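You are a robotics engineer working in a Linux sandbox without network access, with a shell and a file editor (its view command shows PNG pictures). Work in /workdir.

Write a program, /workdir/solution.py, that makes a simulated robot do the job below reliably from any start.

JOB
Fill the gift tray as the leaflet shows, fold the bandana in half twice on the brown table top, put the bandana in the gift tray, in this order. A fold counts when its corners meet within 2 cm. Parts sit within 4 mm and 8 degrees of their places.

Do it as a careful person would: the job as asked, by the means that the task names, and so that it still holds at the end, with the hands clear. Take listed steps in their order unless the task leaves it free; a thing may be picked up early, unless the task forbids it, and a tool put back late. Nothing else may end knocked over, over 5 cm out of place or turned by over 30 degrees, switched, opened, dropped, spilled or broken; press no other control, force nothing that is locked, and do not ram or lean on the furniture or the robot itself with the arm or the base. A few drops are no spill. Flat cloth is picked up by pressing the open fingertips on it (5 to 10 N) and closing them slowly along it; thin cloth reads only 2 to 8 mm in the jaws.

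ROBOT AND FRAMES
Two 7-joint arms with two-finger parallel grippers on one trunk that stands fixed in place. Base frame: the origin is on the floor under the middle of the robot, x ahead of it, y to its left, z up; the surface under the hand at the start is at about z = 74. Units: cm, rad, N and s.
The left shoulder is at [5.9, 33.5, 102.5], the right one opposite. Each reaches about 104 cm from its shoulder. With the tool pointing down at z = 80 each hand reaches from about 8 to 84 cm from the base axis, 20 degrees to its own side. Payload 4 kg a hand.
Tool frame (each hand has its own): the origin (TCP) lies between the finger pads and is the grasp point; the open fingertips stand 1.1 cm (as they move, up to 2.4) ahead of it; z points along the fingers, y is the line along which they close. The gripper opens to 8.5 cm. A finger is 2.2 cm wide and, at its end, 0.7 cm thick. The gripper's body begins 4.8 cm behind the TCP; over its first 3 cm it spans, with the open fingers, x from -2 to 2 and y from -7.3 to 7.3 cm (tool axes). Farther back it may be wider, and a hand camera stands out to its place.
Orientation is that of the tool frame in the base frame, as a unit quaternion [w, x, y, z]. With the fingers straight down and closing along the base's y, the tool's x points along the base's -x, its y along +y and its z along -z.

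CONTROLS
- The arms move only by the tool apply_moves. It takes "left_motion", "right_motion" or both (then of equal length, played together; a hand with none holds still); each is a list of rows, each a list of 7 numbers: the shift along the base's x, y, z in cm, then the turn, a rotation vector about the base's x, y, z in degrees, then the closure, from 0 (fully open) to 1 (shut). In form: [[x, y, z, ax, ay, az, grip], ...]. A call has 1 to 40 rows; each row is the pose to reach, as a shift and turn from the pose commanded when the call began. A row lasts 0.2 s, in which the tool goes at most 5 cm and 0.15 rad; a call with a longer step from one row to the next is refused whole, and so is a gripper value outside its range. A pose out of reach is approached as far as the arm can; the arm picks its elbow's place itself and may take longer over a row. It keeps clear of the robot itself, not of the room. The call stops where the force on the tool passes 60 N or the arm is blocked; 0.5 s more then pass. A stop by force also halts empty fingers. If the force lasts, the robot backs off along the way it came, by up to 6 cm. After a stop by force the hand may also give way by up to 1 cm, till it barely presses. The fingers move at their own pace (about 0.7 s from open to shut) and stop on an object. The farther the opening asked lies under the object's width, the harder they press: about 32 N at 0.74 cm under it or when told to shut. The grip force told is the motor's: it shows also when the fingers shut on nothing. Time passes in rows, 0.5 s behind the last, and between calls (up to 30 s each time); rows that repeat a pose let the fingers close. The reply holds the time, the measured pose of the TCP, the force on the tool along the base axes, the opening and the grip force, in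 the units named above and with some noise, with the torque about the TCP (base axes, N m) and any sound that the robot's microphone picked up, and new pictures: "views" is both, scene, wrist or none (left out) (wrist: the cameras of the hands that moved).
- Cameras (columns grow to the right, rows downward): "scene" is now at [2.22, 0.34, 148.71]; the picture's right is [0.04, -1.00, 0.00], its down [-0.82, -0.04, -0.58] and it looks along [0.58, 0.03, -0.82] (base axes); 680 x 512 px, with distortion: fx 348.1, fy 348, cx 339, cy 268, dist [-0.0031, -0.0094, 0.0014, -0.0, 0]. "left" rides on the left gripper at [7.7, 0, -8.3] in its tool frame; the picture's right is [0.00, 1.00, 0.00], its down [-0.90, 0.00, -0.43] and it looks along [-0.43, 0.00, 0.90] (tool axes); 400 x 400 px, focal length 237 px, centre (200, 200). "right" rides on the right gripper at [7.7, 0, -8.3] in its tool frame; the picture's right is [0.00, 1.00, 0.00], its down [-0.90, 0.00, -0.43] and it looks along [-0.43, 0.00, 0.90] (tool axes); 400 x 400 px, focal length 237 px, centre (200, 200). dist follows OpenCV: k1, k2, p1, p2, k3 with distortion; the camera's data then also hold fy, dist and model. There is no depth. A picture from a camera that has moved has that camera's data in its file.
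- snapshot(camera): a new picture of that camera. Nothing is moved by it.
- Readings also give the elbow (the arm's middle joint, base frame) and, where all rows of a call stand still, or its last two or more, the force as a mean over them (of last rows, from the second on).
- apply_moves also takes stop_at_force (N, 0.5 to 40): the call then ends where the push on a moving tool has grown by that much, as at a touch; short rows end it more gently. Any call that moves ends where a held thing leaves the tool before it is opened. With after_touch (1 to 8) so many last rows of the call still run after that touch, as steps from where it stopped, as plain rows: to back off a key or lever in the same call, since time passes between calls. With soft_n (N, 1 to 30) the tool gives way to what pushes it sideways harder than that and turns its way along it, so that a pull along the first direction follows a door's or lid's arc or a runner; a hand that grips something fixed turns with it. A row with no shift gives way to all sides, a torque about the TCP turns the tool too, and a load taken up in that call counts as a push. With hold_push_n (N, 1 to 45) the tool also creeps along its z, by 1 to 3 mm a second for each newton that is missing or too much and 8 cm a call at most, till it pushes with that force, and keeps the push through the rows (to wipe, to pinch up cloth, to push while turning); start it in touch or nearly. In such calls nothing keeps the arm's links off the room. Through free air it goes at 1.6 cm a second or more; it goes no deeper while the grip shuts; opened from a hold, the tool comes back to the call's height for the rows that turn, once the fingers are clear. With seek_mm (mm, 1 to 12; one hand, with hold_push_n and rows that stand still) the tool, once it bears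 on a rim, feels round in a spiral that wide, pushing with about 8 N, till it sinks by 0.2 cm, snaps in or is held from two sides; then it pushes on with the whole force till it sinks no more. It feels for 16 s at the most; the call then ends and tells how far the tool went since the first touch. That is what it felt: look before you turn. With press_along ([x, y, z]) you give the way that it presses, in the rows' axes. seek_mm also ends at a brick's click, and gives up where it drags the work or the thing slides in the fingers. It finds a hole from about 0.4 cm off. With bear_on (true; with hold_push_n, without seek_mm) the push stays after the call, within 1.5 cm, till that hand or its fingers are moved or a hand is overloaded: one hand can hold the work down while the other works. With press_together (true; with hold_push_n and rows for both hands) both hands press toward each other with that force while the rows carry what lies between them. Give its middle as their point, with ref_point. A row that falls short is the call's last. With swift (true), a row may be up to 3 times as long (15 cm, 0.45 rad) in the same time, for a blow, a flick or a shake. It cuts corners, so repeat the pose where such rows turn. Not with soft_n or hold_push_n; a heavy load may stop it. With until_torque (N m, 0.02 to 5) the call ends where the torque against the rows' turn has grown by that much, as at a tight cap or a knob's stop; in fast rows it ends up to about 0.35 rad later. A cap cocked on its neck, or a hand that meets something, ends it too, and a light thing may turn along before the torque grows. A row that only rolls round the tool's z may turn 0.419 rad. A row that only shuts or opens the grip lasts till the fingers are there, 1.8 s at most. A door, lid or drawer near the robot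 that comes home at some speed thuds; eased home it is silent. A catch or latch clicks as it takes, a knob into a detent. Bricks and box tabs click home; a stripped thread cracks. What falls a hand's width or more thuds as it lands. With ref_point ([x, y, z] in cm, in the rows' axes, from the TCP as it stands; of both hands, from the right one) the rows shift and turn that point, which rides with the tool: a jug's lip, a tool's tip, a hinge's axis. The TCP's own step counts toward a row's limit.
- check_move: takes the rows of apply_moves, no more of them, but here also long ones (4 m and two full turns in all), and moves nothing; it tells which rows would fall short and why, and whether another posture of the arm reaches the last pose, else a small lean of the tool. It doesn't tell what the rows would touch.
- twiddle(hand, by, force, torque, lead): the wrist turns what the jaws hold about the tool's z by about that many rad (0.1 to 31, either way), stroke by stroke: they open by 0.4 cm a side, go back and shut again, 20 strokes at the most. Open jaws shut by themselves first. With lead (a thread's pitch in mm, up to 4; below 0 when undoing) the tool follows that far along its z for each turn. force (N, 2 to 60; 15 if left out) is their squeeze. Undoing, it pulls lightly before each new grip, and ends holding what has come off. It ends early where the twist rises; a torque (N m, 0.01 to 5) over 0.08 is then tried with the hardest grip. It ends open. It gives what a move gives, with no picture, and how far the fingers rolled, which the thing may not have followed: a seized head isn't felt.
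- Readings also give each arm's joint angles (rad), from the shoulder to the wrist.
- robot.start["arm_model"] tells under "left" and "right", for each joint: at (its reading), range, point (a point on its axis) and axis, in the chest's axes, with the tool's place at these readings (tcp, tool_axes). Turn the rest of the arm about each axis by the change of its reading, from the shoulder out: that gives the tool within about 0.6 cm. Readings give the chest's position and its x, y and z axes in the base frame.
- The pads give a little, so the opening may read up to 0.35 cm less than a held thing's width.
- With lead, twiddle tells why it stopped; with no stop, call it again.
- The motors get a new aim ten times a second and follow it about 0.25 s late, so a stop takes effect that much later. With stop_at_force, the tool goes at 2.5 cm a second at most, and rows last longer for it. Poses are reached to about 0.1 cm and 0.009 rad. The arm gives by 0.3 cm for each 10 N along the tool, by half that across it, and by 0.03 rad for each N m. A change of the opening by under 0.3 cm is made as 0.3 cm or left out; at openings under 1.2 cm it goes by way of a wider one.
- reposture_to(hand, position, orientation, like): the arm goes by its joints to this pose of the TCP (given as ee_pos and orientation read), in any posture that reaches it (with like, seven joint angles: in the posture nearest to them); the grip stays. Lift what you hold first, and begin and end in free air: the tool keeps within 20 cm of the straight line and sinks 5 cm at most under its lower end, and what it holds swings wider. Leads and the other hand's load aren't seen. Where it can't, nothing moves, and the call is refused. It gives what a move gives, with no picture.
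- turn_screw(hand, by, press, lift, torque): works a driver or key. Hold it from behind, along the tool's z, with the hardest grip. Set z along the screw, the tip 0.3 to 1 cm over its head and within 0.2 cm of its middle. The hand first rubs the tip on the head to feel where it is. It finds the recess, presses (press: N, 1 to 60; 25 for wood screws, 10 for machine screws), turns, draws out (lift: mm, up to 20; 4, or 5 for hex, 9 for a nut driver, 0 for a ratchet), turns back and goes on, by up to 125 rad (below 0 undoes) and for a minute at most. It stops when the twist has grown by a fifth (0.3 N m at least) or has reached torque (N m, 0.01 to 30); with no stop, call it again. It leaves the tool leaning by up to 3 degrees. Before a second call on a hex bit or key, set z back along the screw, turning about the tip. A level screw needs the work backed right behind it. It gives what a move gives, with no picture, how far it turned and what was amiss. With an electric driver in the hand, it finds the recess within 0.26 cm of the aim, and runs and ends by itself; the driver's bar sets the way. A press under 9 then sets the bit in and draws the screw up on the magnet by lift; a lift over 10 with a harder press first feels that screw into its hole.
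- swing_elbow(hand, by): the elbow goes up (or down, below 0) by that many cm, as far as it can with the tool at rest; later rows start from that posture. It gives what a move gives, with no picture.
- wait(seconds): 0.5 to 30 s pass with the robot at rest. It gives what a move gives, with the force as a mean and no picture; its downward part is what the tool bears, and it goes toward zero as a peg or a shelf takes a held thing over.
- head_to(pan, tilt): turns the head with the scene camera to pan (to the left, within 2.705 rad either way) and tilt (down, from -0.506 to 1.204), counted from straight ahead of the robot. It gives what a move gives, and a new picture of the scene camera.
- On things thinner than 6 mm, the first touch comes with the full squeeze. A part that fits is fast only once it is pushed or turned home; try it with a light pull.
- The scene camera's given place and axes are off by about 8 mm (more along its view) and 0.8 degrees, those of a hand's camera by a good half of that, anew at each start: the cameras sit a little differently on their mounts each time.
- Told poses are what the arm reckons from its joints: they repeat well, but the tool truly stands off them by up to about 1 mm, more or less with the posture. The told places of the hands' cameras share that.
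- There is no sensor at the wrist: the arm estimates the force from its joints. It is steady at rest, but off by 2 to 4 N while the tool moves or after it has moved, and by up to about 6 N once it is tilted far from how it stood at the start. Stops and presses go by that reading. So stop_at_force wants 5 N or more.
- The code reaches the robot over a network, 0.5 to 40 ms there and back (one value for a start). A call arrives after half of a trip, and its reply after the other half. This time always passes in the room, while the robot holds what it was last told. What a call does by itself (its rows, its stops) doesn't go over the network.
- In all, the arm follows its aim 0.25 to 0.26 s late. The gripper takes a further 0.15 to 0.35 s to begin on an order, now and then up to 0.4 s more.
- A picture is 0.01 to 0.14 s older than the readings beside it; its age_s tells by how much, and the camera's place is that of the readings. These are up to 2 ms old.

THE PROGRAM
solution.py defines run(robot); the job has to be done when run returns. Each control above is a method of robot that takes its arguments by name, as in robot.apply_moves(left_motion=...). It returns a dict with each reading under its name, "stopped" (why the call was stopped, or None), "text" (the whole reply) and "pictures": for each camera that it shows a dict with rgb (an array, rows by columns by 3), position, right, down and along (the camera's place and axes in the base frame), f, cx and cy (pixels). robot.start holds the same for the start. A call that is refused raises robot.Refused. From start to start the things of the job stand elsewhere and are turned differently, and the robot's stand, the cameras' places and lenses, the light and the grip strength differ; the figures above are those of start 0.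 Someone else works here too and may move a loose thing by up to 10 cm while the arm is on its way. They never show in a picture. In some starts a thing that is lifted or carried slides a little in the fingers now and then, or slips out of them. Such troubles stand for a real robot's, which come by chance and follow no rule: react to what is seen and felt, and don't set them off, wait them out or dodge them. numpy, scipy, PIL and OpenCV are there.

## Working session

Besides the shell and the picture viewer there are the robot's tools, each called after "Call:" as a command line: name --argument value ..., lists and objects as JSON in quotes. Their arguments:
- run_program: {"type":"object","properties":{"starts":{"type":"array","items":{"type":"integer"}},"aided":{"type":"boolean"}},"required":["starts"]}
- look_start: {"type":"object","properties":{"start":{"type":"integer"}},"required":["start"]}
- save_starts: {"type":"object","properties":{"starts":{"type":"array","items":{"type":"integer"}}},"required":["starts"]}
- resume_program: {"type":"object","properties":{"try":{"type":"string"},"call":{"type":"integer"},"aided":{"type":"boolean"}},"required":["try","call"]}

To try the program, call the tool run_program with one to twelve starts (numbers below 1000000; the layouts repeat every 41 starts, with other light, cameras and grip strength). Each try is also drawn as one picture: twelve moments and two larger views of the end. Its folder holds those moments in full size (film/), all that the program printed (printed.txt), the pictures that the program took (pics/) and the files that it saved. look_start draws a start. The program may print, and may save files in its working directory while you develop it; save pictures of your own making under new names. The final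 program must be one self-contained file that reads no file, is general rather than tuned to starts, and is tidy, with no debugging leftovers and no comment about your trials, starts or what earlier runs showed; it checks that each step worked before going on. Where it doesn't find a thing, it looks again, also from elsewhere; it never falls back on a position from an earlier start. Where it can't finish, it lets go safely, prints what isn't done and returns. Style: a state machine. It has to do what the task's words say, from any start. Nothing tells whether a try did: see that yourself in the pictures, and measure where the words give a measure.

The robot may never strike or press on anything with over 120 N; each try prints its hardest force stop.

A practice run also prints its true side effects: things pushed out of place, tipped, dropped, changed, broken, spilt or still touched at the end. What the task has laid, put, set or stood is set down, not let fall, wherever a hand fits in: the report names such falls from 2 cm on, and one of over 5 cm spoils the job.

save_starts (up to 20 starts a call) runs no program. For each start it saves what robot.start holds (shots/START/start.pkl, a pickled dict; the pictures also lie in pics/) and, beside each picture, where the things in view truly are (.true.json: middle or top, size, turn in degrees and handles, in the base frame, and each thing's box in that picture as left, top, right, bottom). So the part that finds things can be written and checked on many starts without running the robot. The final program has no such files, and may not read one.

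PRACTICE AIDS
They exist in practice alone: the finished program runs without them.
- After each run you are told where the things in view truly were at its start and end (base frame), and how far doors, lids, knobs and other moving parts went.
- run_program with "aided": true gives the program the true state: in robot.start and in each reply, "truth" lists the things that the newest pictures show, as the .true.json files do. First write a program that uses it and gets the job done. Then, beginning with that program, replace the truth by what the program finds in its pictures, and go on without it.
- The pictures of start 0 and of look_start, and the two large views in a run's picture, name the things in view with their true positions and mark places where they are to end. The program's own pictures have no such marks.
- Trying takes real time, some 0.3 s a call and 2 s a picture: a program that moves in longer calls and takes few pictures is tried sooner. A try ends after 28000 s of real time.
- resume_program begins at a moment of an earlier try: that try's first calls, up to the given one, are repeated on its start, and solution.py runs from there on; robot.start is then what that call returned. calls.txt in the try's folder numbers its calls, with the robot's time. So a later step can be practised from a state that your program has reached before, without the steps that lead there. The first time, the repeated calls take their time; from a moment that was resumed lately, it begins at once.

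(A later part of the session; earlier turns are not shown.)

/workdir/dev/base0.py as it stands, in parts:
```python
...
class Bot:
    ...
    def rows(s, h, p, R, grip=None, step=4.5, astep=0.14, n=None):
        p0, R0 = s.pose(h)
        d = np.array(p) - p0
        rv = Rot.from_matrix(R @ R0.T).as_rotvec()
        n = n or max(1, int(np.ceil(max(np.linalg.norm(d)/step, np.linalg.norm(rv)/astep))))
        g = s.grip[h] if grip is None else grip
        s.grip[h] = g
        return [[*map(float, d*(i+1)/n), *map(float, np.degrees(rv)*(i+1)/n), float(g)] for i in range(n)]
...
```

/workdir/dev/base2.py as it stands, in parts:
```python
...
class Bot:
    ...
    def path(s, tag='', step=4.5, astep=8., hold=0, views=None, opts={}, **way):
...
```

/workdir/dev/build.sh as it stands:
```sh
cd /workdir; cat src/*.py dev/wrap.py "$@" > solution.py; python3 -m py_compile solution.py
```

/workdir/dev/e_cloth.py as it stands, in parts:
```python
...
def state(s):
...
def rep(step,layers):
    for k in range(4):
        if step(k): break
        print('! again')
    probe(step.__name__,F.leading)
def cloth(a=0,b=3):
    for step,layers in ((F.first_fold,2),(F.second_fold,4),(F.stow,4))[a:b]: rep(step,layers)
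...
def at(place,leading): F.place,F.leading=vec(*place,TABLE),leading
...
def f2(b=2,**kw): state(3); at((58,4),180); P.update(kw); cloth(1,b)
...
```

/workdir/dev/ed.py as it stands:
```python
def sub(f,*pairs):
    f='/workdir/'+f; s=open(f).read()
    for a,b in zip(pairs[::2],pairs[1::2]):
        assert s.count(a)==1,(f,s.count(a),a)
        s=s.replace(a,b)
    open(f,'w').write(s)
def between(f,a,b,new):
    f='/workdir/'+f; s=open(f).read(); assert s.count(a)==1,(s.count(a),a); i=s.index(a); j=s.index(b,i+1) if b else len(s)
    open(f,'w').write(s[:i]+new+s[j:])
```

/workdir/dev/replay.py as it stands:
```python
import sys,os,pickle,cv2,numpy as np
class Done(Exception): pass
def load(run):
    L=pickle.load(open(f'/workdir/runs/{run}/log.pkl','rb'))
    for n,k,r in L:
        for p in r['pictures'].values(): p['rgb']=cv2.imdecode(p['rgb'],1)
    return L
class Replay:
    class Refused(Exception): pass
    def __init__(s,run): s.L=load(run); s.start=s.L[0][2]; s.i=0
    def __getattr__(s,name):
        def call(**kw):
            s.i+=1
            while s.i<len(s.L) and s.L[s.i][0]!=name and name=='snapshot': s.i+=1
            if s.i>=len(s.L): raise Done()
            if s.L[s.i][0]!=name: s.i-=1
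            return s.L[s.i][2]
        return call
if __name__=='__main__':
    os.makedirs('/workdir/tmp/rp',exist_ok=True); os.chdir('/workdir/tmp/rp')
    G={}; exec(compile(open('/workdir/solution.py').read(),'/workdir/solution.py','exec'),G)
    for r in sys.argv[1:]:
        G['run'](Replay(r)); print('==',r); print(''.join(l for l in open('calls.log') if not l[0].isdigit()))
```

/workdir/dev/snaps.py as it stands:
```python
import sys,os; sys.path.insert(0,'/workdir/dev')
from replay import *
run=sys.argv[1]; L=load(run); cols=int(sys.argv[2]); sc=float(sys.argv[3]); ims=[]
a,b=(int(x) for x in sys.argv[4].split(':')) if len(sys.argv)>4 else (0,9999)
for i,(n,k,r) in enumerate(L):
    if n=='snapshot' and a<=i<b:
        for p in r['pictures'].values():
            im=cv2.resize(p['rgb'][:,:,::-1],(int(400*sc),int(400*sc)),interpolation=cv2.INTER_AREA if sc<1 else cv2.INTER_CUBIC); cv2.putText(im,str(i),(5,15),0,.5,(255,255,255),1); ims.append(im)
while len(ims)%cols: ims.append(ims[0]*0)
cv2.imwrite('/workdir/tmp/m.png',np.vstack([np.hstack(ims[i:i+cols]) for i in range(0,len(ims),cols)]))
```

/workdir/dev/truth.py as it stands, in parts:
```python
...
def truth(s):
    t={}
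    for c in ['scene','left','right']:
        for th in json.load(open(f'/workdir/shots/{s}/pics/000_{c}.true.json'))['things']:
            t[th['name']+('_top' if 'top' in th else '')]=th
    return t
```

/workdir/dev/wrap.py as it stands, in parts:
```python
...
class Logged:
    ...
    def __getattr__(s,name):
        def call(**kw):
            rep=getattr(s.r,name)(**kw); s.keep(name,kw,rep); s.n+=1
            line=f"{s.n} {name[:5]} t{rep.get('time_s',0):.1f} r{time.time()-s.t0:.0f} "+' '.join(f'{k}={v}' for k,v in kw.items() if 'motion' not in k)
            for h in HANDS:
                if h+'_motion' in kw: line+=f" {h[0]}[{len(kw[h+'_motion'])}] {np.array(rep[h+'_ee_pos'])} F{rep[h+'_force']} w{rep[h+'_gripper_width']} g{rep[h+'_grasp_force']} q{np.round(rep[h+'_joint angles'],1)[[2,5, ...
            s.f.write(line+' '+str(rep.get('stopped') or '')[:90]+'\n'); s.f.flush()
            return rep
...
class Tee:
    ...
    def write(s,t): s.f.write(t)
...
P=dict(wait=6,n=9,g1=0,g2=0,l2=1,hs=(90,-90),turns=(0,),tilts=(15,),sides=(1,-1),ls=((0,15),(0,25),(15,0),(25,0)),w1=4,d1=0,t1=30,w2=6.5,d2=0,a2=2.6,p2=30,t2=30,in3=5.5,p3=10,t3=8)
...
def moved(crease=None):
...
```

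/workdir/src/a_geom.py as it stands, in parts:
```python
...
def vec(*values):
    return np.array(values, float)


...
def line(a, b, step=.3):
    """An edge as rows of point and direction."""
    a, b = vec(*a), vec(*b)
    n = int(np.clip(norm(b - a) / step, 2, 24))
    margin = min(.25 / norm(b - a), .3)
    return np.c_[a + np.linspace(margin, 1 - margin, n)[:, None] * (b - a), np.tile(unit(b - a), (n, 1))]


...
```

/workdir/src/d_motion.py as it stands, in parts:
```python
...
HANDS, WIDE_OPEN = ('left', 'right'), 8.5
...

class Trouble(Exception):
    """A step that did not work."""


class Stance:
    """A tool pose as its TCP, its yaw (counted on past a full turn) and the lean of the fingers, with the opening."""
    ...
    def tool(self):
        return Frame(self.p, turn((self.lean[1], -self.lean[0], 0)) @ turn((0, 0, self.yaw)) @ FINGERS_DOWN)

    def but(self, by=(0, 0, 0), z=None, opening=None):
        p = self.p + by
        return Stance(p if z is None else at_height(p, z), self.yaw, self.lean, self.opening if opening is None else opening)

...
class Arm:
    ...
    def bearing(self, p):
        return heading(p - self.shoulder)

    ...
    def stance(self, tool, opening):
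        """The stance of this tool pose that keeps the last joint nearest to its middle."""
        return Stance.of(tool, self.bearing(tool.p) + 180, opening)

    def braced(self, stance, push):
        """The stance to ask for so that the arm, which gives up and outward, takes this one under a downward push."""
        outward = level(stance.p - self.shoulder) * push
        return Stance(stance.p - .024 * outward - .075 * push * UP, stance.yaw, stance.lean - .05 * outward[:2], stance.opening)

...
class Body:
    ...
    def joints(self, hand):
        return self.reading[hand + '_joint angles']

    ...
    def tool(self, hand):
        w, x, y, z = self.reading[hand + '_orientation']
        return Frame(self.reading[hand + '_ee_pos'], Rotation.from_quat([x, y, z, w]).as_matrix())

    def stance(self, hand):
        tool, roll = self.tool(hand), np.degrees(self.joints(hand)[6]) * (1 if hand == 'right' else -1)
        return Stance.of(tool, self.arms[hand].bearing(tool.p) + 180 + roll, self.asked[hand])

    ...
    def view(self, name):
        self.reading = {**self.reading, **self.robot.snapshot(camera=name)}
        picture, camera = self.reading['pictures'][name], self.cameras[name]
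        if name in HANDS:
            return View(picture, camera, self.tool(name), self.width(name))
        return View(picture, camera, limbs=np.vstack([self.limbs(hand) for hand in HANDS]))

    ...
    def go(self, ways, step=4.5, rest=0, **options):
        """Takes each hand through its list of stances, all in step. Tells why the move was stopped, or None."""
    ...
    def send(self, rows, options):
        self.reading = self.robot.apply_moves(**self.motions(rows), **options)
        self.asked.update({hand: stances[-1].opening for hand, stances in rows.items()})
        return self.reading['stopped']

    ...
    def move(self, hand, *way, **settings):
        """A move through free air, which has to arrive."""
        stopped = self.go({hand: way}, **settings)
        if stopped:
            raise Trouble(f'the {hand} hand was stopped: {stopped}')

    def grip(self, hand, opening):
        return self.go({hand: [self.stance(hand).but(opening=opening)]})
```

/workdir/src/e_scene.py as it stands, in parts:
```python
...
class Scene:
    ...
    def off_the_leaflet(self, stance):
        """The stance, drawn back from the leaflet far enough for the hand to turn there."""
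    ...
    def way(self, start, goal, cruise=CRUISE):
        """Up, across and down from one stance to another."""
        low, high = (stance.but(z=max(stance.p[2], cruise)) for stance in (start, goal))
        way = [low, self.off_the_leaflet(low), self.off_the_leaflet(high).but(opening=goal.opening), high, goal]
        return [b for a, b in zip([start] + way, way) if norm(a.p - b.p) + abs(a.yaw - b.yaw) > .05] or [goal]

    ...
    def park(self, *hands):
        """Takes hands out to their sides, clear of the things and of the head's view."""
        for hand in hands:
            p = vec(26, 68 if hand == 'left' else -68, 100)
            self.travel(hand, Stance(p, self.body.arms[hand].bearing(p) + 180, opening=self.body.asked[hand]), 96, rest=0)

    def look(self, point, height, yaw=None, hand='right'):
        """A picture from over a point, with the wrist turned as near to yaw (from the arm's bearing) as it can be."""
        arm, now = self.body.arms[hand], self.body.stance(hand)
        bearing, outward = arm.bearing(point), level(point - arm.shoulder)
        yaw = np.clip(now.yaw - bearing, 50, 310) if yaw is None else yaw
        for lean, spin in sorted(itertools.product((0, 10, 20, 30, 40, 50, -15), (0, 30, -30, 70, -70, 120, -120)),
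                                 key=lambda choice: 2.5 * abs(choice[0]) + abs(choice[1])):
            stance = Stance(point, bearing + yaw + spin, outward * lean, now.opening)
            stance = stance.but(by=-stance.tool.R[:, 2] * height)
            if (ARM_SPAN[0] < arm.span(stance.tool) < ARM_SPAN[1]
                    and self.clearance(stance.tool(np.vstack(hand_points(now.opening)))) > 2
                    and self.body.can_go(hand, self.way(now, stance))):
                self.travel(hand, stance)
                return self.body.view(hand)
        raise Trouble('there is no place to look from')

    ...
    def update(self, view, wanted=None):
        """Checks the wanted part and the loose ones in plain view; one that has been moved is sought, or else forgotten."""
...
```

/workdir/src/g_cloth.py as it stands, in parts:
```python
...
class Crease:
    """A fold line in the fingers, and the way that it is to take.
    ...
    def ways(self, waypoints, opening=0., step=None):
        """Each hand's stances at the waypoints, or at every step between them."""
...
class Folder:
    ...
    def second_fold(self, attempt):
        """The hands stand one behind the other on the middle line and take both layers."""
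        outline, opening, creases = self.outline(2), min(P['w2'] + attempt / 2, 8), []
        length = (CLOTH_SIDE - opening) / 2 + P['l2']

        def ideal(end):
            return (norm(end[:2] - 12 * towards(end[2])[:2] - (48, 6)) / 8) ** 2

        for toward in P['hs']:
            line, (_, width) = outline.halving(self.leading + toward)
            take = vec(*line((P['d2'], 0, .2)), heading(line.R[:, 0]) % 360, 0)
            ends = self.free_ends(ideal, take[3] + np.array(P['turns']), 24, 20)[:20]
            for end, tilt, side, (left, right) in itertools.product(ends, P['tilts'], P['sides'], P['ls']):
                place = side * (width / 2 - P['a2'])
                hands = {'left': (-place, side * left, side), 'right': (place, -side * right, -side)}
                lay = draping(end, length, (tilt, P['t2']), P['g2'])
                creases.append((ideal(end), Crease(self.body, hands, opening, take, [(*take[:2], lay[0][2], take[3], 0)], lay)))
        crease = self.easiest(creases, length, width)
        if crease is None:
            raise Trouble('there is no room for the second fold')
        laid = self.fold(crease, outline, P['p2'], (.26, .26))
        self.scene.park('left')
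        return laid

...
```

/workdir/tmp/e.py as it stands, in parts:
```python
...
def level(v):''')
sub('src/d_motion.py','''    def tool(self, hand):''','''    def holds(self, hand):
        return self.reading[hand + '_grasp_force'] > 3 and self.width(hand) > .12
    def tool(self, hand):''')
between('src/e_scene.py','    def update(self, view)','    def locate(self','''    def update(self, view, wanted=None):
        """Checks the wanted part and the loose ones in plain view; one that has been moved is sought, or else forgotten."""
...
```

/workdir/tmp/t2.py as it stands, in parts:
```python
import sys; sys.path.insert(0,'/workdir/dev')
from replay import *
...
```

```bash
cd /workdir; cat runs/064_start3/calls.log | cut -c1-260 | head -60
```

```text
! job f2()
1 apply t397.3 r4  r[15] [58.05  4.03 98.04] F[-1.2, 1.0, 0.1] w2.39 g0.1 q[-0.1  1.6 -0.7] 
2 snaps t0.0 r5 camera=right 
  outline True 551 [ 49.52 -12.07  65.82 -13.09  66.04  20.51  49.35  20.34]
Traceback (most recent call last):
  File "solution.py", line 1708, in run
    try: (globals().get('exp') or _run)(LOG)
         ~~~~~~~~~~~~~~~~~~~~~~~~~~~~~~^^^^^
  File "solution.py", line 1760, in exp
    setup(robot); exec(job(),globals())
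                  ~~~~^^^^^^^^^^^^^^^^^
  File "<string>", line 1, in <module>
  File "solution.py", line 1779, in f2
    def f2(b=2,**kw): state(3); at((58,4),180); P.update(kw); cloth(1,b)
                                                              ~~~~~^^^^^
  File "solution.py", line 1758, in cloth
    for step,layers in ((F.first_fold,2),(F.second_fold,4),(F.stow,4))[a:b]: rep(step,layers)
                                                                             ~~~^^^^^^^^^^^^^
  File "solution.py", line 1754, in rep
    if step(k): break
       ~~~~^^^
  File "solution.py", line 1637, in second_fold
    crease = self.easiest(creases, length, width)
  File "solution.py", line 1522, in easiest
    if self.body.can_go_together(ways):
       ~~~~~~~~~~~~~~~~~~~~~~~~~^^^^^^
  File "solution.py", line 719, in can_go_together
    text = self.robot.check_move(**self.motions(ways))['text']
           ~~~~~~~~~~~~~~~~~~~~~^^^^^^^^^^^^^^^^^^^^^^
  File "solution.py", line 1691, in call
    if h+'_motion' in kw: line+=f" {h[0]}[{len(kw[h+'_motion'])}] {np.array(rep[h+'_ee_pos'])} F{rep[h+'_force']} w{rep[h+'_gripper_width']} g{rep[h+'_grasp_force']} q{np.round(rep[h+'_joint angles'],1)[[2,5,6]]}"
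                                                                            ~~~^^^^^^^^^^^^^
KeyError: 'left_ee_pos'
```

```bash
cd /workdir; sed -i "s/if h+'_motion' in kw: line/if h+'_motion' in kw and h+'_ee_pos' in rep: line/" dev/wrap.py; sh dev/build.sh dev/e_cloth.py;  echo 'f2()' > tmp/queue.txt
```

```text
(no output)
```

Call:
resume_program --try "046_start3" --call 221 --aided true

```text
start 3: the program ran to its end; ended at 400 s after 26 calls; force stops 0; side effects: none; picture: runs/065_start3/film.png
truly, at the start (base frame, cm): gift tray middle [53.8, -55.0, 75.5], turned 113.0 degrees; divider bar middle [66.0, -17.8, 75.8], turned -89.0 degrees; velvet insert middle [73.2, -14.7, 77.3], turned 86.0 degrees; yellow miniature middle [43.3, -34.6, 76.5], turned -137.0 degrees; green miniature middle [50.1, -20.1, 76.5], turned -103.0 degrees; blue miniature middle [50.8, -27.3, 76.5], turned -113.0 degrees; pink miniature middle [54.1, -16.8, 76.5], turned 137.0 degrees; hand cream pot middle [56.7, -23.3, 75.6], turned 67.0 degrees; gold scarf ring middle [56.0, -31.5, 74.7], turned -102.0 degrees; silver scarf ring middle [60.9, -17.7, 74.7], turned 17.0 degrees; bandana middle [53.4, 17.0, 74.2], its own corners [[33.7, 28.6, 74.2], [41.2, -2.3, 74.1], [73.1, 4.5, 74.3], [65.8, 36.7, 74.1]], 94% lying open; brown table top top [70.5, -13.0, 74.0], turned -90.0 degrees; gift tray top [57.3, -53.5, 74.4], turned 113.0 degrees
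truly, at the end (base frame, cm): gift tray middle [53.5, -55.5, 75.5], turned 113.0 degrees; velvet insert middle [43.5, -59.6, 77.7], turned 113.0 degrees; yellow miniature middle [46.6, -67.2, 79.1], turned 113.0 degrees; green miniature middle [45.4, -64.3, 79.1], turned 112.0 degrees; bandana middle [58.2, 4.2, 74.3], its own corners [[65.6, 21.0, 74.1], [65.8, -12.2, 74.2], [65.9, -12.8, 74.5], [66.2, 20.6, 74.3]], 49% lying open; brown table top top [70.5, -13.0, 74.0], turned -90.0 degrees
<run_path>.Trouble: there is no room for the second fold
! job f2()
```

```bash
cd /workdir; cat runs/065_start3/calls.log | cut -c1-260 | head -60
```

```text
! job f2()
1 apply t397.2 r3  r[15] [58.03  4.02 98.02] F[-1.5, -0.3, 0.4] w2.39 g0.1 q[-0.1  1.6 -0.7] 
2 snaps t0.0 r4 camera=right 
  outline True 550 [ 49.57 -12.12  65.84 -13.1   66.07  20.51  49.44  20.32]
3 check t0.0 r11  
  check left hand would fall short: row 5, 6, 7, 8, 9 (row 5: joint 1 at its end (1 is at the shoulder); short by 4.4 cm and 0.0 rad; another posture of the arm reaches the last pose)
right hand would fall sh
4 check t0.0 r17  
  check left hand would fall short: row 5, 6, 7, 8, 9 (row 5: joint 1 at its end (1 is at the shoulder); short by 4.4 cm and 0.0 rad; another posture of the arm reaches the last pose)
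right hand would fall sh
5 check t0.0 r18  
  check left hand would fall short: row 5, 6, 7, 8, 9, 10 (row 5: joint 1 at its end (1 is at the shoulder); short by 4.4 cm and 0.0 rad; another posture of the arm reaches the last pose)
6 check t0.0 r20  
  check left hand would fall short: row 5, 6, 7, 8, 10 (row 5: joint 1 at its end (1 is at the shoulder); short by 4.4 cm and 0.0 rad; another posture of the arm reaches the last pose)
7 check t0.0 r21  
  check left hand would fall short: row 5, 6, 7, 8, 9, 10 (row 5: joint 1 at its end (1 is at the shoulder); short by 4.4 cm and 0.0 rad; another posture of the arm reaches the last pose)
8 check t0.0 r27  
  check left hand would fall short: row 5, 6, 7, 8 (row 5: joint 1 at its end (1 is at the shoulder); short by 4.4 cm and 0.0 rad; another posture of the arm reaches the last pose)
right hand would fall short
9 check t0.0 r33  
  check left hand would fall short: row 5, 6, 7, 8, 9 (row 5: joint 1 at its end (1 is at the shoulder); short by 4.4 cm and 0.0 rad; another posture of the arm reaches the last pose)
right hand would fall sh
10 check t0.0 r35  
  check left hand would fall short: row 5, 6, 7, 8, 10 (row 5: joint 1 at its end (1 is at the shoulder); short by 4.4 cm and 0.0 rad; another posture of the arm reaches the last pose)
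11 check t0.0 r39  
  check left hand would fall short: row 5, 6, 7, 8, 9 (row 5: joint 1 at its end (1 is at the shoulder); short by 4.4 cm and 0.0 rad; another posture of the arm reaches the last pose)
right hand would fall sh
12 check t0.0 r40  
  check left hand would fall short: row 5, 6, 7, 8, 10 (row 5: joint 1 at its end (1 is at the shoulder); short by 4.4 cm and 0.0 rad; another posture of the arm reaches the last pose)
13 check t0.0 r45  
  check left hand would fall short: row 5, 6, 7, 8 (row 5: joint 1 at its end (1 is at the shoulder); short by 4.4 cm and 0.0 rad; another posture of the arm reaches the last pose)
right hand would fall short
14 check t0.0 r50  
  check left hand would fall short: row 5, 6, 7, 8, 9 (row 5: joint 1 at its end (1 is at the shoulder); short by 4.4 cm and 0.0 rad; another posture of the arm reaches the last pose)
right hand would fall sh
15 check t0.0 r55  
  check left hand would fall short: row 5, 6, 7, 8, 9 (row 5: joint 1 at its end (1 is at the shoulder); short by 4.4 cm and 0.0 rad; another posture of the arm reaches the last pose)
right hand would fall sh
16 check t0.0 r60  
  check left hand would fall short: row 5, 6, 7, 8, 9 (row 5: joint 1 at its end (1 is at the shoulder); short by 4.4 cm and 0.0 rad; another posture of the arm reaches the last pose)
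right hand would fall sh
17 check t0.0 r64  
  check left hand would fall short: row 5, 6, 7, 8 (row 5: joint 1 at its end (1 is at the shoulder); short by 4.4 cm and 0.0 rad; another posture of the arm reaches the last pose)
right hand would fall short
18 check t0.0 r71  
  check left hand would fall short: row 5, 6, 7, 8, 9 (row 5: joint 1 at its end (1 is at the shoulder); short by 4.4 cm and 0.0 rad; another posture of the arm reaches the last pose)
right hand would fall sh
19 check t0.0 r79  
  check left hand would fall short: row 5, 6, 7, 8, 9 (row 5: joint 1 at its end (1 is at the shoulder); short by 4.4 cm and 0.0 rad; another posture of the arm reaches the last pose)
right hand would fall sh
20 check t0.0 r85  
  check left hand would fall short: row 5, 6, 7, 8, 9 (row 5: joint 1 at its end (1 is at the shoulder); short by 4.4 cm and 0.0 rad; another posture of the arm reaches the last pose)
right hand would fall sh
21 check t0.0 r92  
  check left hand would fall short: row 5, 6, 7, 8, 9 (row 5: joint 1 at its end (1 is at the shoulder); short by 4.4 cm and 0.0 rad; another posture of the arm reaches the last pose)
right hand would fall sh
22 check t0.0 r93  
  check left hand would fall short: row 5, 6, 7, 8, 10 (row 5: joint 1 at its end (1 is at the shoulder); short by 4.4 cm and 0.0 rad; another posture of the arm reaches the last pose)
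23 check t0.0 r96  
  check left hand would fall short: row 5, 6, 7, 8, 10 (row 5: joint 1 at its end (1 is at the shoulder); short by 4.4 cm and 0.0 rad; another posture of the arm reaches the last pose)
```

```bash
cd /workdir; cat > tmp/p1.py <<'EOF'
import sys; sys.path.insert(0,'/workdir/dev')
from ed import *
between('src/e_scene.py',"            p = vec(26, 68 if hand","    def look(","""            now, p = self.body.stance(hand), vec(26, 68 if hand == 'left' else -68, 100)
            if now.p[2] < 95:
                self.body.move(hand, *self.way(now, self.off_the_leaflet(now.but(z=96))))
            self.body.reposture(hand, Stance(p, self.body.arms[hand].bearing(p) + 180))

""")
sub('src/d_motion.py',"    def grip(self, hand, opening):",'''    def reposture(self, hand, stance):
        """Takes an arm by its joints to a stance at its side, which also undoes any winding up of its joints."""
        x, y, z, w = Rotation.from_matrix(stance.tool.R).as_quat().tolist()
        self.reading = self.robot.reposture_to(hand=hand, position=stance.p.tolist(), orientation=[w, x, y, z], like=RESTING_JOINTS)

    def grip(self, hand, opening):''',"\n\n\nclass Trouble","\nRESTING_JOINTS = [-.4, .35, .9, 1.7, -.3, 1.2, .3]\n\n\nclass Trouble")
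sub('dev/wrap.py',"            s.f.write(line+","            if name=='reposture_to': line=line[:30]+str(np.array(rep[kw['hand']+'_joint angles']))\n            s.f.write(line+")
sub('dev/e_cloth.py',"def f2(b=2,**kw): state(3); at((58,4),180);","def f2(b=2,**kw): state(3); at((58,4),180); scene.park('left');")
EOF
python3 tmp/p1.py; sh dev/build.sh dev/e_cloth.py;  echo 'f2()' > tmp/queue.txt
```

```text
(no output)
```

Call:
resume_program --try "046_start3" --call 221 --aided true

```text
start 3: the program ran to its end; ended at 447 s after 23 calls; force stops 0; side effects: none; picture: runs/066_start3/film.png
truly, at the start (base frame, cm): gift tray middle [53.8, -55.0, 75.5], turned 113.0 degrees; divider bar middle [66.0, -17.8, 75.8], turned -89.0 degrees; velvet insert middle [73.2, -14.7, 77.3], turned 86.0 degrees; yellow miniature middle [43.3, -34.6, 76.5], turned -137.0 degrees; green miniature middle [50.1, -20.1, 76.5], turned -103.0 degrees; blue miniature middle [50.8, -27.3, 76.5], turned -113.0 degrees; pink miniature middle [54.1, -16.8, 76.5], turned 137.0 degrees; hand cream pot middle [56.7, -23.3, 75.6], turned 67.0 degrees; gold scarf ring middle [56.0, -31.5, 74.7], turned -102.0 degrees; silver scarf ring middle [60.9, -17.7, 74.7], turned 17.0 degrees; bandana middle [53.4, 17.0, 74.2], its own corners [[33.7, 28.6, 74.2], [41.2, -2.3, 74.1], [73.1, 4.5, 74.3], [65.8, 36.7, 74.1]], 94% lying open; brown table top top [70.5, -13.0, 74.0], turned -90.0 degrees; gift tray top [57.3, -53.5, 74.4], turned 113.0 degrees
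truly, at the end (base frame, cm): gift tray middle [53.5, -55.5, 75.5], turned 113.0 degrees; divider bar middle [47.3, -58.1, 76.2], turned -67.0 degrees; velvet insert middle [43.5, -59.6, 77.7], turned 113.0 degrees; pink miniature middle [43.1, -58.5, 79.1], turned 113.0 degrees; hand cream pot middle [41.6, -55.2, 78.2], turned 121.0 degrees; gold scarf ring middle [40.3, -51.9, 78.9], turned -102.0 degrees; silver scarf ring middle [40.3, -52.0, 80.4], turned 15.0 degrees; bandana middle [48.7, 5.8, 74.5], its own corners [[55.7, 15.1, 74.1], [56.7, 13.5, 74.1], [57.4, 12.5, 74.1], [56.8, 13.6, 74.5]], 26% lying open; brown table top top [70.5, -13.0, 74.0], turned -90.0 degrees; gift tray top [57.0, -54.0, 74.4], turned 113.0 degrees
ok
! job f2()
! crease 4.6 [ 5.61  0.   -1.  ] [-5.61 15.    1.  ] [ 57.74   3.95 268.54] [ 48.     0.   268.54]
! pinch at -17.2 15.9 16.5 -16.9 in 2.1 2.3 3.2 2.9 tilt 0.02 w 0.39 0.31
! hang 2.9 al 0.3 -0.0 -1.2 1.0 sd 1.0 -0.2 -0.7 -0.2 z -1.2 0.0 0.5 0.6 top 92.9 0.39 0.31
! laid 3.2 al 1.4 -0.2 -1.2 -0.1 sd 1.0 -0.0 -0.9 -0.1 top 77.5 0.39 0.31
! second_fold 3.1 al 1.4 -0.2 -1.2 -0.1 sd 1.0 -0.1 -0.8 -0.2 top 76.7
```

```bash
cd /workdir; cat runs/066_start3/calls.log | cut -c1-260 | head -60
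```

```text
! job f2()
1 repos t400.2 r9 hand=left po[-0.41  0.34  0.87  1.72 -0.27  1.21  0.3 ] 
2 apply t403.9 r15  r[15] [58.03  4.   98.06] F[0.3, -0.3, -0.2] w2.39 g0.1 q[-0.1  1.6 -0.7] 
3 snaps t0.0 r16 camera=right 
  outline True 550 [ 49.48  20.33  49.58 -12.01  65.83 -13.06  66.05  20.54]
4 check t0.0 r26  
  check right hand would fall short: row 8, 9, 10 (row 8: the arm would meet the robot's body; short by 0.7 cm and 0.297 rad; another posture of the arm reaches the last pose)
5 check t0.0 r31  
  check right hand would fall short: row 10 (row 10: joint 6, 7 at its end (1 is at the shoulder); short by 14.9 cm and 0.314 rad; another posture of the arm reaches the last pose)
6 check t0.0 r34  
  check every row is in reach
! crease 4.6 [ 5.61  0.   -1.  ] [-5.61 15.    1.  ] [ 57.74   3.95 268.54] [ 48.     0.   268.54]
7 apply t410.3 r40  l[20] [ 25.98  68.04 100.01] F[0.2, -0.2, -0.3] w2.39 g0.0 q[0.9 1.2 0.3] r[20] [50.73 -2.87 90.17] F[-2.4, 1.8, 0.1] w6.01 g0.1 q[-0.7  1.   1.5] 
8 apply t416.1 r50  l[24] [63.41  3.78 80.99] F[0.0, -0.1, -0.2] w6.6 g0.1 q[ 0.2  1.2 -0.3] r[24] [51.72  4.1  81.15] F[-1.4, 0.7, -0.3] w6.53 g0.0 q[-0.6  0.9  1.7] 
9 snaps t0.0 r51 camera=right 
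  unmoved 2569 0.776367389751747 0.115609914
10 apply t417.4 r55  l[3] [63.28  3.79 76.76] F[0.2, 0.4, -0.3] w6.6 g0.0 q[ 0.2  1.1 -0.3] r[3] [51.55  4.18 76.97] F[-0.3, 0.2, 1.0] w6.53 g0.0 q[-0.6  0.8  1.6] 
11 snaps t0.0 r56 camera=right 
12 apply t428.1 r131  l[16] [63.35  3.81 76.97] F[-0.8, -0.6, 0.9] w0.39 g9.0 q[ 0.2  1.1 -0.3] r[16] [51.55  4.03 77.24] F[-1.3, 1.0, -0.2] w0.31 g37.8 q[-0.6  0.8  1.6] 
13 snaps t0.0 r132 camera=right 
! pinch at -17.2 15.9 16.5 -16.9 in 2.1 2.3 3.2 2.9 tilt 0.02 w 0.39 0.31
14 apply t429.5 r140  l[4] [63.35  3.88 80.06] F[0.1, 0.3, -0.4] w0.39 g8.1 q[ 0.2  1.1 -0.3] r[4] [51.51  4.17 80.32] F[-0.5, 0.4, -0.6] w0.31 g38.4 q[-0.6  0.9  1.7] 
  low [0.39, 0.31]
15 apply t434.1 r171  l[20] [54.07 19.71 92.46] F[0.5, -0.3, 0.9] w0.39 g7.5 q[ 0.   1.2 -0.5] r[20] [42.28 20.02 92.57] F[0.7, -0.8, 1.5] w0.31 g37.2 q[-0.7  0.9  1.5] 
16 snaps t0.0 r173 camera=scene 
! hang 2.9 al 0.3 -0.0 -1.2 1.0 sd 1.0 -0.2 -0.7 -0.2 z -1.2 0.0 0.5 0.6 top 92.9 0.39 0.31
17 apply t438.6 r201  l[18] [53.65 -1.38 77.09] F[-1.5, 1.7, -1.1] w0.39 g8.1 q[ 0.1  1.6 -0.8] r[18] [41.79 -1.06 77.39] F[-0.4, -0.4, 1.2] w0.31 g38.1 q[ 0.4 -0.6  1.5] 
18 snaps t0.0 r202 camera=right 
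! laid 3.2 al 1.4 -0.2 -1.2 -0.1 sd 1.0 -0.0 -0.9 -0.1 top 77.5 0.39 0.31
19 apply t439.9 r208  l[1] [53.58 -1.35 77.69] F[-1.3, 0.6, 0.9] w2.39 g0.1 q[ 0.1  1.5 -0.8] r[1] [41.71 -0.94 77.88] F[-0.6, -0.1, -0.2] w2.44 g0.1 q[ 0.3 -0.6  1.5] 
20 apply t441.2 r212  l[4] [53.43 -3.35 85.15] F[-1.0, 0.5, -0.5] w2.39 g0.0 q[ 0.1  1.8 -0.8] r[4] [40.6  -2.96 85.28] F[-0.6, 1.3, -0.3] w2.44 g0.1 q[ 0.2 -0.4  1.2] 
21 apply t442.4 r213  l[3] [53.48 -3.31 96.04] F[-0.6, 0.5, 0.1] w2.39 g0.0 q[ 0.1  2.1 -0.7] 
22 repos t447.2 r218 hand=left[-0.41  0.33  0.86  1.72 -0.27  1.21  0.3 ] 
23 snaps t0.0 r219 camera=right 
! second_fold 3.1 al 1.4 -0.2 -1.2 -0.1 sd 1.0 -0.1 -0.8 -0.2 top 76.7
```

```bash
cd /workdir; cat >> dev/e_cloth.py <<'EOF'
def op(**kw):
    state(3); at((58,4),180); scene.park('left'); P.update(hs=(90,),sides=(-1,),ls=((0,15),)); P.update(kw); body.can_go_together=lambda w:True
    F.lift_and_lay=F.let_go=lambda *a:1/0; send=body.send
    def send2(rows,o):
        if rows.get('left') and rows['left'][-1].opening==0 and len(rows['left'])>8:
            r=send({h:w[:-2] for h,w in rows.items()},o); print('! F',*[body.reading[h+'_force'] for h in HANDS],*[body.reading[h+'_grasp_force'] for h in HANDS]); return r
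        return send(rows,o)
    body.send=send2
    F.second_fold(0)
EOF
sh dev/build.sh dev/e_cloth.py; printf 'op(p2=42)\nop(p2=30,n=17)\nop(p2=30,n=4)\n' > tmp/queue.txt; python3 dev/snaps.py 066_start3 3 1.3; grep -h "g[0-9]" runs/046_start3/calls.log | sed -n 8,16p | cut -c1-220
```

```text
13 apply t360.2 r25  l[3] [51.31 27.38 77.  ] F[-1.0, 1.8, 0.4] w4.08 g0.1 q[ 0.5  0.7 -1.4] r[3] [56.27  6.3  76.95] F[-1.1, 1.3, 1.6] w4.0 g0.0 q[-0.  1. -2.] 
14 apply t375.1 r67 hold_push_n=8 l[13] [51.4  27.3  76.48] F[-0.7, -0.3, 8.0] w0.21 g37.4 q[ 0.5  0.7 -1.4] r[13] [56.41  6.39 76.55] F[-1.5, 0.7, 7.4] w0.21 g37.9 q[-0.  1. -2.] 
15 apply t376.5 r73  l[4] [51.04 27.4  79.61] F[0.2, 0.0, -1.0] w0.21 g37.6 q[ 0.6  0.7 -1.4] r[4] [56.05  6.17 79.5 ] F[0.3, 0.4, -0.5] w0.21 g38.0 q[-0.  1. -2.] 
16 apply t381.4 r89  l[22] [71.15 14.82 92.63] F[-1.8, 0.5, 0.4] w0.21 g37.5 q[ 0.6  1.1 -1.6] r[22] [71.19 -6.85 92.63] F[-1.3, 1.2, -0.1] w0.21 g37.6 q[ 0.1  1.1 -2. ] 
18 apply t385.7 r109  l[18] [49.87 14.87 77.23] F[-2.6, 0.5, -0.3] w0.21 g37.7 q[ 0.2 -0.3 -1.5] r[18] [49.8  -6.86 77.13] F[0.2, -0.2, 1.6] w0.21 g38.0 q[ 0.5 -0.  -2.5] 
19 apply t386.9 r113  l[1] [49.78 14.76 77.6 ] F[-1.9, 1.1, -0.6] w2.39 g0.0 q[ 0.2 -0.3 -1.5] r[1] [49.75 -6.84 77.66] F[-0.8, 1.7, -1.2] w2.39 g0.1 q[ 0.5 -0.  -2.5] 
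20 apply t388.4 r117  l[4] [47.78 14.82 85.22] F[-2.9, -0.5, 0.1] w2.39 g0.1 q[ 0.6  0.  -1.4] r[4] [47.77 -6.78 85.22] F[-1.4, 1.4, -1.0] w2.39 g0.1 q[ 0.6  0.2 -2.5] 
21 apply t393.3 r121  l[16] [ 26.1   67.98 100.03] F[0.2, 0.8, -0.1] w2.39 g0.1 q[ 2.6  1.2 -0.1] 
23 apply t395.8 r124  r[7] [ 57.06   3.95 100.98] F[-0.2, 0.2, 0.3] w2.39 g0.1 q[ 0.3  1.6 -2.1] 
```

View /workdir/tmp/m.png

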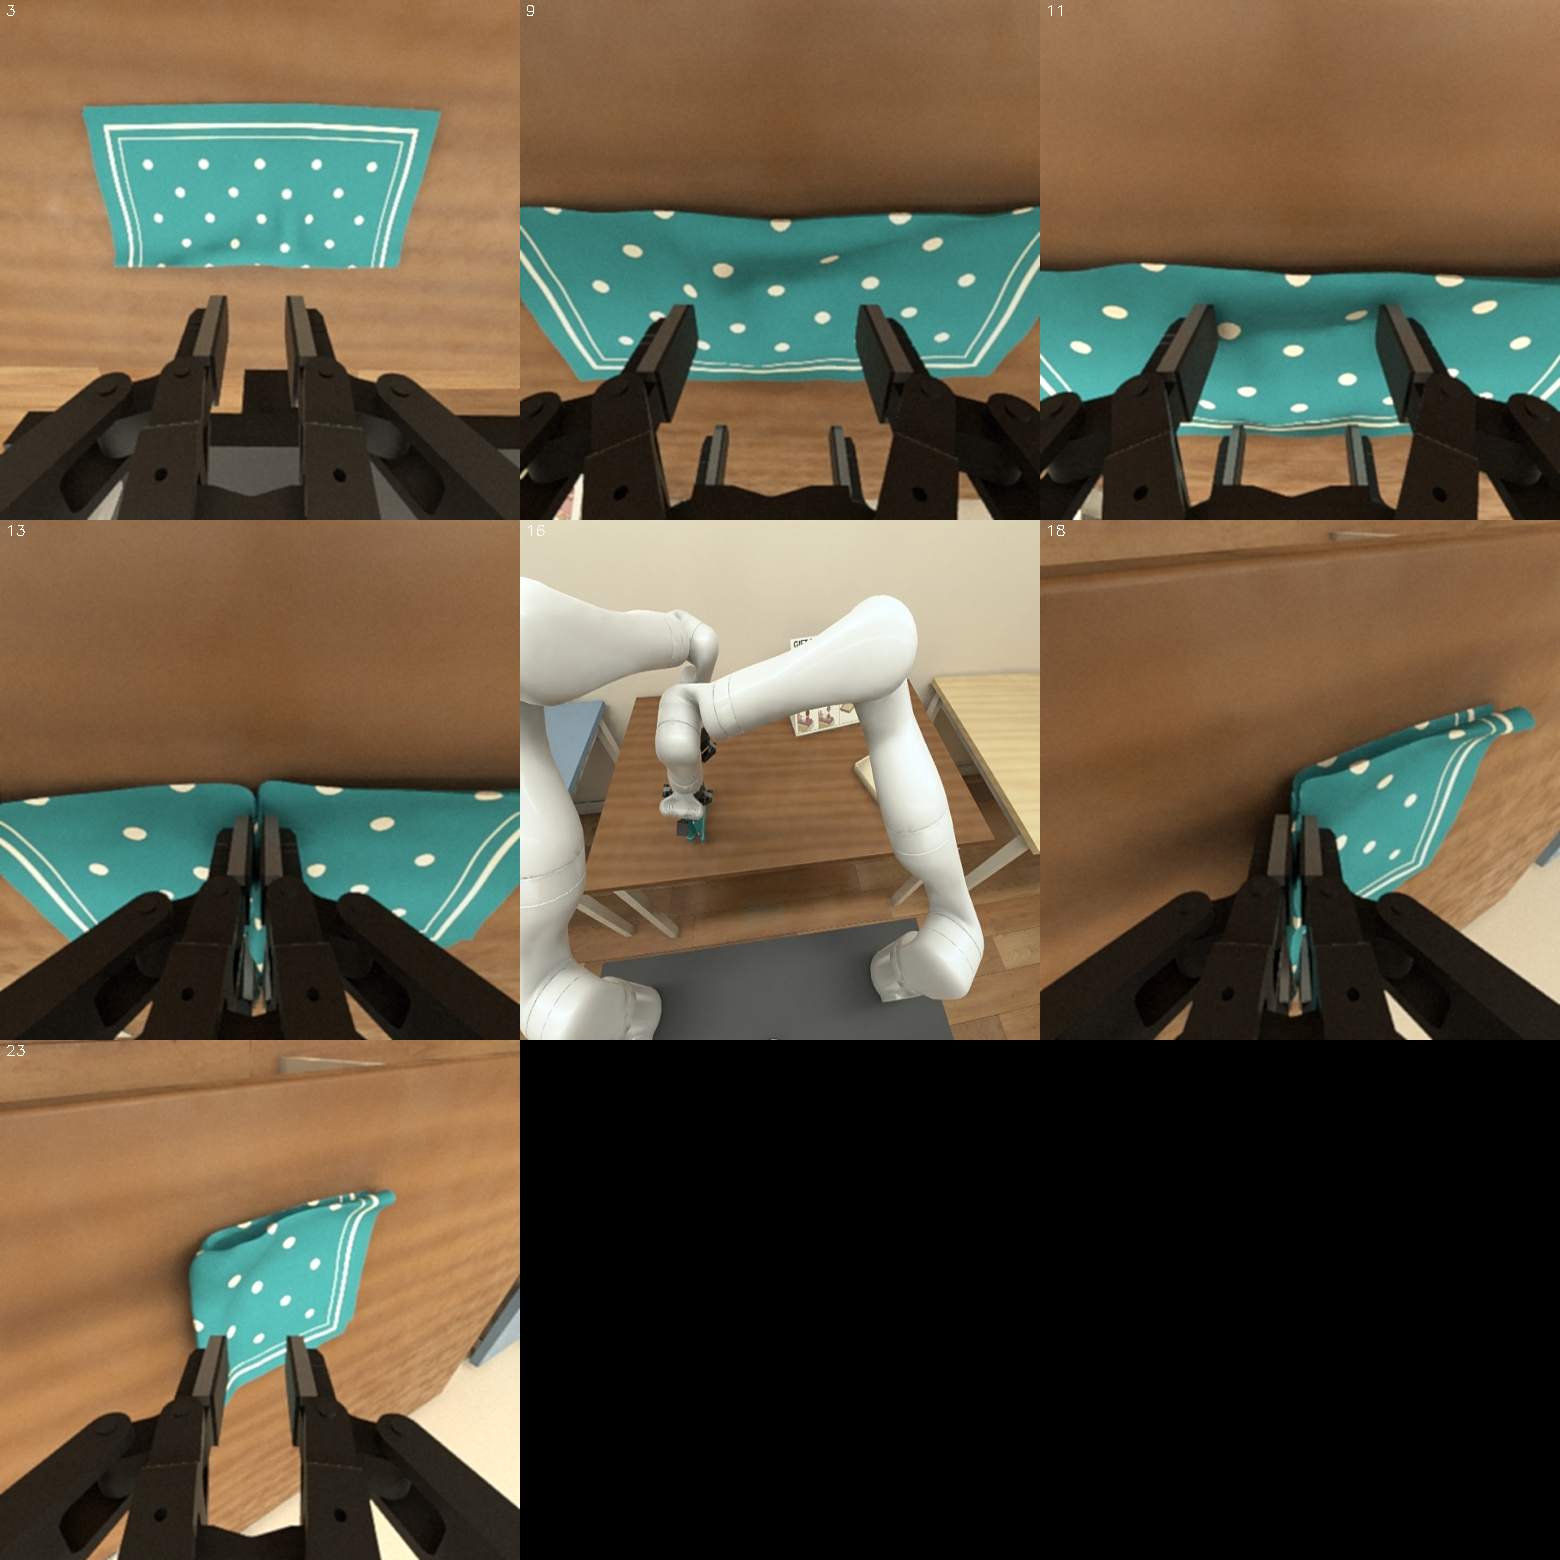

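Call:
resume_program --try "046_start3" --call 221 --aided true

```text
start 3: the program ran to its end; ended at 438 s after 10 calls; force stops 0; side effects: bandana is still touched; picture: runs/067_start3/film.png
truly, at the start (base frame, cm): gift tray middle [53.8, -55.0, 75.5], turned 113.0 degrees; divider bar middle [66.0, -17.8, 75.8], turned -89.0 degrees; velvet insert middle [73.2, -14.7, 77.3], turned 86.0 degrees; yellow miniature middle [43.3, -34.6, 76.5], turned -137.0 degrees; green miniature middle [50.1, -20.1, 76.5], turned -103.0 degrees; blue miniature middle [50.8, -27.3, 76.5], turned -113.0 degrees; pink miniature middle [54.1, -16.8, 76.5], turned 137.0 degrees; hand cream pot middle [56.7, -23.3, 75.6], turned 67.0 degrees; gold scarf ring middle [56.0, -31.5, 74.7], turned -102.0 degrees; silver scarf ring middle [60.9, -17.7, 74.7], turned 17.0 degrees; bandana middle [53.4, 17.0, 74.2], its own corners [[33.7, 28.6, 74.2], [41.2, -2.3, 74.1], [73.1, 4.5, 74.3], [65.8, 36.7, 74.1]], 94% lying open; brown table top top [70.5, -13.0, 74.0], turned -90.0 degrees; gift tray top [57.3, -53.5, 74.4], turned 113.0 degrees
truly, at the end (base frame, cm): gift tray middle [53.5, -55.5, 75.5], turned 113.0 degrees; divider bar middle [47.3, -58.1, 76.2], turned -67.0 degrees; velvet insert middle [43.5, -59.6, 77.7], turned 113.0 degrees; yellow miniature middle [46.6, -67.2, 79.1], turned 113.0 degrees; green miniature middle [45.4, -64.3, 79.1], turned 112.0 degrees; bandana middle [57.7, 4.0, 74.4], its own corners [[65.0, 17.9, 74.1], [66.0, -9.0, 74.2], [66.2, -9.2, 74.5], [65.3, 17.5, 74.3]], 40% lying open; brown table top top [70.5, -13.0, 74.0], turned -90.0 degrees
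ZeroDivisionError: division by zero
! job op(p2=42)
! crease 4.6 [ 5.63  0.   -1.  ] [-5.63 15.    1.  ] [ 57.71   3.95 268.51] [ 48.     0.   268.51]
! F [-0.6, -1.2, 9.7] [3.2, 0.9, 11.1] 6.9 8.0
! pinch at -17.2 15.9 16.5 -17.0 in 3.1 3.2 3.6 3.2 tilt 1.19 w 6.45 6.47
```

Call:
resume_program --try "046_start3" --call 221 --aided true

```text
start 3: the program ran to its end; ended at 426 s after 10 calls; force stops 0; side effects: bandana is still touched; picture: runs/068_start3/film.png
truly, at the start (base frame, cm): gift tray middle [53.8, -55.0, 75.5], turned 113.0 degrees; divider bar middle [66.0, -17.8, 75.8], turned -89.0 degrees; velvet insert middle [73.2, -14.7, 77.3], turned 86.0 degrees; yellow miniature middle [43.3, -34.6, 76.5], turned -137.0 degrees; green miniature middle [50.1, -20.1, 76.5], turned -103.0 degrees; blue miniature middle [50.8, -27.3, 76.5], turned -113.0 degrees; pink miniature middle [54.1, -16.8, 76.5], turned 137.0 degrees; hand cream pot middle [56.7, -23.3, 75.6], turned 67.0 degrees; gold scarf ring middle [56.0, -31.5, 74.7], turned -102.0 degrees; silver scarf ring middle [60.9, -17.7, 74.7], turned 17.0 degrees; bandana middle [53.4, 17.0, 74.2], its own corners [[33.7, 28.6, 74.2], [41.2, -2.3, 74.1], [73.1, 4.5, 74.3], [65.8, 36.7, 74.1]], 94% lying open; brown table top top [70.5, -13.0, 74.0], turned -90.0 degrees; gift tray top [57.3, -53.5, 74.4], turned 113.0 degrees
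truly, at the end (base frame, cm): gift tray middle [53.5, -55.5, 75.5], turned 113.0 degrees; velvet insert middle [43.5, -59.6, 77.7], turned 113.0 degrees; yellow miniature middle [46.6, -67.2, 79.1], turned 113.0 degrees; green miniature middle [45.4, -64.3, 79.1], turned 112.0 degrees; bandana middle [58.5, 4.1, 74.4], its own corners [[66.4, 17.5, 74.1], [66.3, -9.6, 74.2], [67.2, -8.8, 74.5], [66.9, 17.0, 74.3]], 40% lying open; brown table top top [70.5, -13.0, 74.0], turned -90.0 degrees
ZeroDivisionError: division by zero
! job op(p2=30,n=17)
! crease 4.6 [ 5.62  0.   -1.  ] [-5.62 15.    1.  ] [ 57.71   3.93 268.37] [ 48.     0.   268.37]
! F [-1.2, 1.1, 26.4] [0.1, 3.1, 30.8] 38.0 12.0
! pinch at -17.3 15.9 16.5 -17.0 in 3.5 2.6 4.0 3.7 tilt -0.77 w 0.36 0.39
```

Call:
resume_program --try "046_start3" --call 221 --aided true

```text
start 3: the program ran to its end; ended at 422 s after 10 calls; force stops 0; side effects: bandana is still touched; picture: runs/069_start3/film.png
truly, at the start (base frame, cm): gift tray middle [53.8, -55.0, 75.5], turned 113.0 degrees; divider bar middle [66.0, -17.8, 75.8], turned -89.0 degrees; velvet insert middle [73.2, -14.7, 77.3], turned 86.0 degrees; yellow miniature middle [43.3, -34.6, 76.5], turned -137.0 degrees; green miniature middle [50.1, -20.1, 76.5], turned -103.0 degrees; blue miniature middle [50.8, -27.3, 76.5], turned -113.0 degrees; pink miniature middle [54.1, -16.8, 76.5], turned 137.0 degrees; hand cream pot middle [56.7, -23.3, 75.6], turned 67.0 degrees; gold scarf ring middle [56.0, -31.5, 74.7], turned -102.0 degrees; silver scarf ring middle [60.9, -17.7, 74.7], turned 17.0 degrees; bandana middle [53.4, 17.0, 74.2], its own corners [[33.7, 28.6, 74.2], [41.2, -2.3, 74.1], [73.1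, 4.5, 74.3], [65.8, 36.7, 74.1]], 94% lying open; brown table top top [70.5, -13.0, 74.0], turned -90.0 degrees; gift tray top [57.3, -53.5, 74.4], turned 113.0 degrees
truly, at the end (base frame, cm): gift tray middle [53.5, -55.5, 75.5], turned 113.0 degrees; velvet insert middle [43.5, -59.6, 77.7], turned 113.0 degrees; yellow miniature middle [46.6, -67.2, 79.1], turned 113.0 degrees; green miniature middle [45.4, -64.3, 79.1], turned 112.0 degrees; bandana middle [58.2, 4.3, 74.4], its own corners [[65.4, 18.4, 74.1], [65.6, -9.8, 74.2], [66.7, -8.9, 74.5], [66.3, 17.4, 74.2]], 41% lying open; brown table top top [70.5, -13.0, 74.0], turned -90.0 degrees
ZeroDivisionError: division by zero
! job op(p2=30,n=4)
! crease 4.6 [ 5.63  0.   -1.  ] [-5.63 15.    1.  ] [ 57.72   3.92 268.65] [ 48.     0.   268.65]
! F [-4.5, 1.4, 27.3] [-4.0, -1.7, 33.2] 38.0 27.9
! pinch at -17.3 15.9 16.5 -17.0 in 2.6 2.4 3.9 3.3 tilt 0.19 w 0.36 0.57
```

```bash
cd /workdir; tail -22 runs/067_start3/calls.log | head -8 | cut -c1-250; python3 - <<'EOF'
import sys; sys.path.insert(0,'/workdir/dev')
from replay import *
L=load('067_start3')
for n,k,r in L:
    if n=='apply_moves' and len(k.get('left_motion',[]))==14: print(r['text']); print(np.round(k['left_motion'],2))
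EOF
```

```text
10 snaps t0.0 r144 camera=right 
! pinch at -17.2 15.9 16.5 -17.0 in 3.1 3.2 3.6 3.2 tilt 1.19 w 6.45 6.47
Traceback (most recent call last):
  File "solution.py", line 1717, in run
    try: (globals().get('exp') or _run)(LOG)
         ~~~~~~~~~~~~~~~~~~~~~~~~~~~~~~^^^^^
  File "solution.py", line 1769, in exp
    setup(robot); exec(job(),globals())
time_s: 438.3
left_ee_pos: [62.58, 3.99, 74.26]
left_orientation: [-0.002, 1.0, -0.012, -0.01]
left_force: [-0.6, -1.2, 9.7]
left_mean force: [-0.63, -1.2, 9.68]
left_moment: [0.16, -0.01, -0.13]
left_gripper_width: 6.45
left_grasp_force: 6.9
left_joint angles: [0.545, 1.098, 0.185, 1.03, -0.197, 1.051, -0.333]
left_elbow: [38.38, 13.99, 121.51]
right_ee_pos: [51.17, 3.45, 74.5]
right_orientation: [0.121, 0.013, 0.992, -0.012]
right_force: [3.2, 0.9, 11.1]
right_mean force: [3.24, 0.82, 11.06]
right_moment: [-0.22, -0.18, -0.07]
right_gripper_width: 6.47
right_grasp_force: 8.0
right_joint angles: [0.457, 0.993, -0.567, 1.531, 1.0, 0.805, 1.597]
right_elbow: [37.7, -18.11, 125.7]
left joints allow a turn about the tool's z of: [3.84, -1.047]
right joints allow a turn about the tool's z of: [6.283, -1.571]
chest position: [-0.03, -0.01, 102.47]
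chest axes: [[1.0, 0.0, 0.0003], [0.0, 1.0, 0.0001], [-0.0003, -0.0001, 1.0]]
head pan, tilt: [-0.099, 0.948]
[[-0.88  0.43 -2.75  0.85  1.87  0.12  0.24]
 [-0.88  0.43 -4.01  0.85  1.87  0.12  0.24]
 [-0.88  0.43 -4.01  0.85  1.87  0.12  0.24]
 [-0.88  0.43 -4.01  0.85  1.87  0.12  0.24]
 [-0.88  0.43 -3.81  0.85  1.87  0.12  0.33]
 [-0.88  0.43 -3.65  0.85  1.87  0.12  0.43]
 [-0.88  0.43 -3.53  0.85  1.87  0.12  0.52]
 [-0.88  0.43 -3.43  0.85  1.87  0.12  0.62]
 [-0.88  0.43 -3.37  0.85  1.87  0.12  0.71]
 [-0.88  0.43 -3.34  0.85  1.87  0.12  0.81]
 [-0.88  0.43 -3.33  0.85  1.87  0.12  0.9 ]
 [-0.88  0.43 -3.36  0.85  1.87  0.12  1.  ]
 [-0.88  0.43 -3.36  0.85  1.87  0.12  1.  ]
 [-0.88  0.43 -3.36  0.85  1.87  0.12  1.  ]]
```

```bash
cd /workdir; cat >> dev/e_cloth.py <<'EOF'
def seq(lift=0,tip=.2,wl=7,pl=0,go=False,nl=5,**kw):
    state(3); at((58,4),180); scene.park('left'); P.update(hs=(90,),sides=(-1,),ls=((0,15),)); P.update(kw); body.can_go_together=lambda w:True
    if not go: F.lift_and_lay=F.let_go=lambda *a:1/0
    pinch=F.pinch
    def pinch2(crease,closing,push,least):
        one=lambda h,o: Crease(body,{h:crease.hands[h]},o,crease.take,crease.lift,crease.lay)
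        R,Lh=one('right',crease.opening),one('left',wl)
        pinch(R,closing,push,least); print('! top',RB.truth['bandana']['top_z'])
        if lift: body.go(R.ways([crease.take+(0,0,lift,0,0)]),step=1); moved(R)
        body.view('left'); t=crease.take+(0,0,tip,0,0); arm=body.arms['left']
        body.go(Lh.ways([t+(0,0,.6,0,0)],wl),step=1.5); body.view('left')
        rows=[arm.braced(Lh.ways([t],w)['left'][0],pl) for w in [wl,wl,*np.linspace(wl,0,nl+1)[1:],0]]
        body.send({'left':rows+Lh.ways([t+(0,0,.3,0,0)])['left']*2},{}); moved(crease); body.view('left')
        return True
    F.pinch=pinch2; cloth(1,2)
EOF
sed -i "s/place = side \* (width \/ 2 - P\['a2'\])/place, other = side * (width \/ 2 - P['a2']), side * (width \/ 2 - P['b2'])/; s/'right': (place, -side \* right, -side)/'right': (other, -side * right, -side)/" src/g_cloth.py; sed -i 's/a2=2.6,/a2=2.6,b2=2.6,/' dev/wrap.py
sh dev/build.sh dev/e_cloth.py; printf 'seq(b2=4,ls=((0,22),),p2=25)\nseq(b2=4,ls=((0,22),),p2=10,lift=2.5)\n' > tmp/queue.txt
```

```text
(no output)
```

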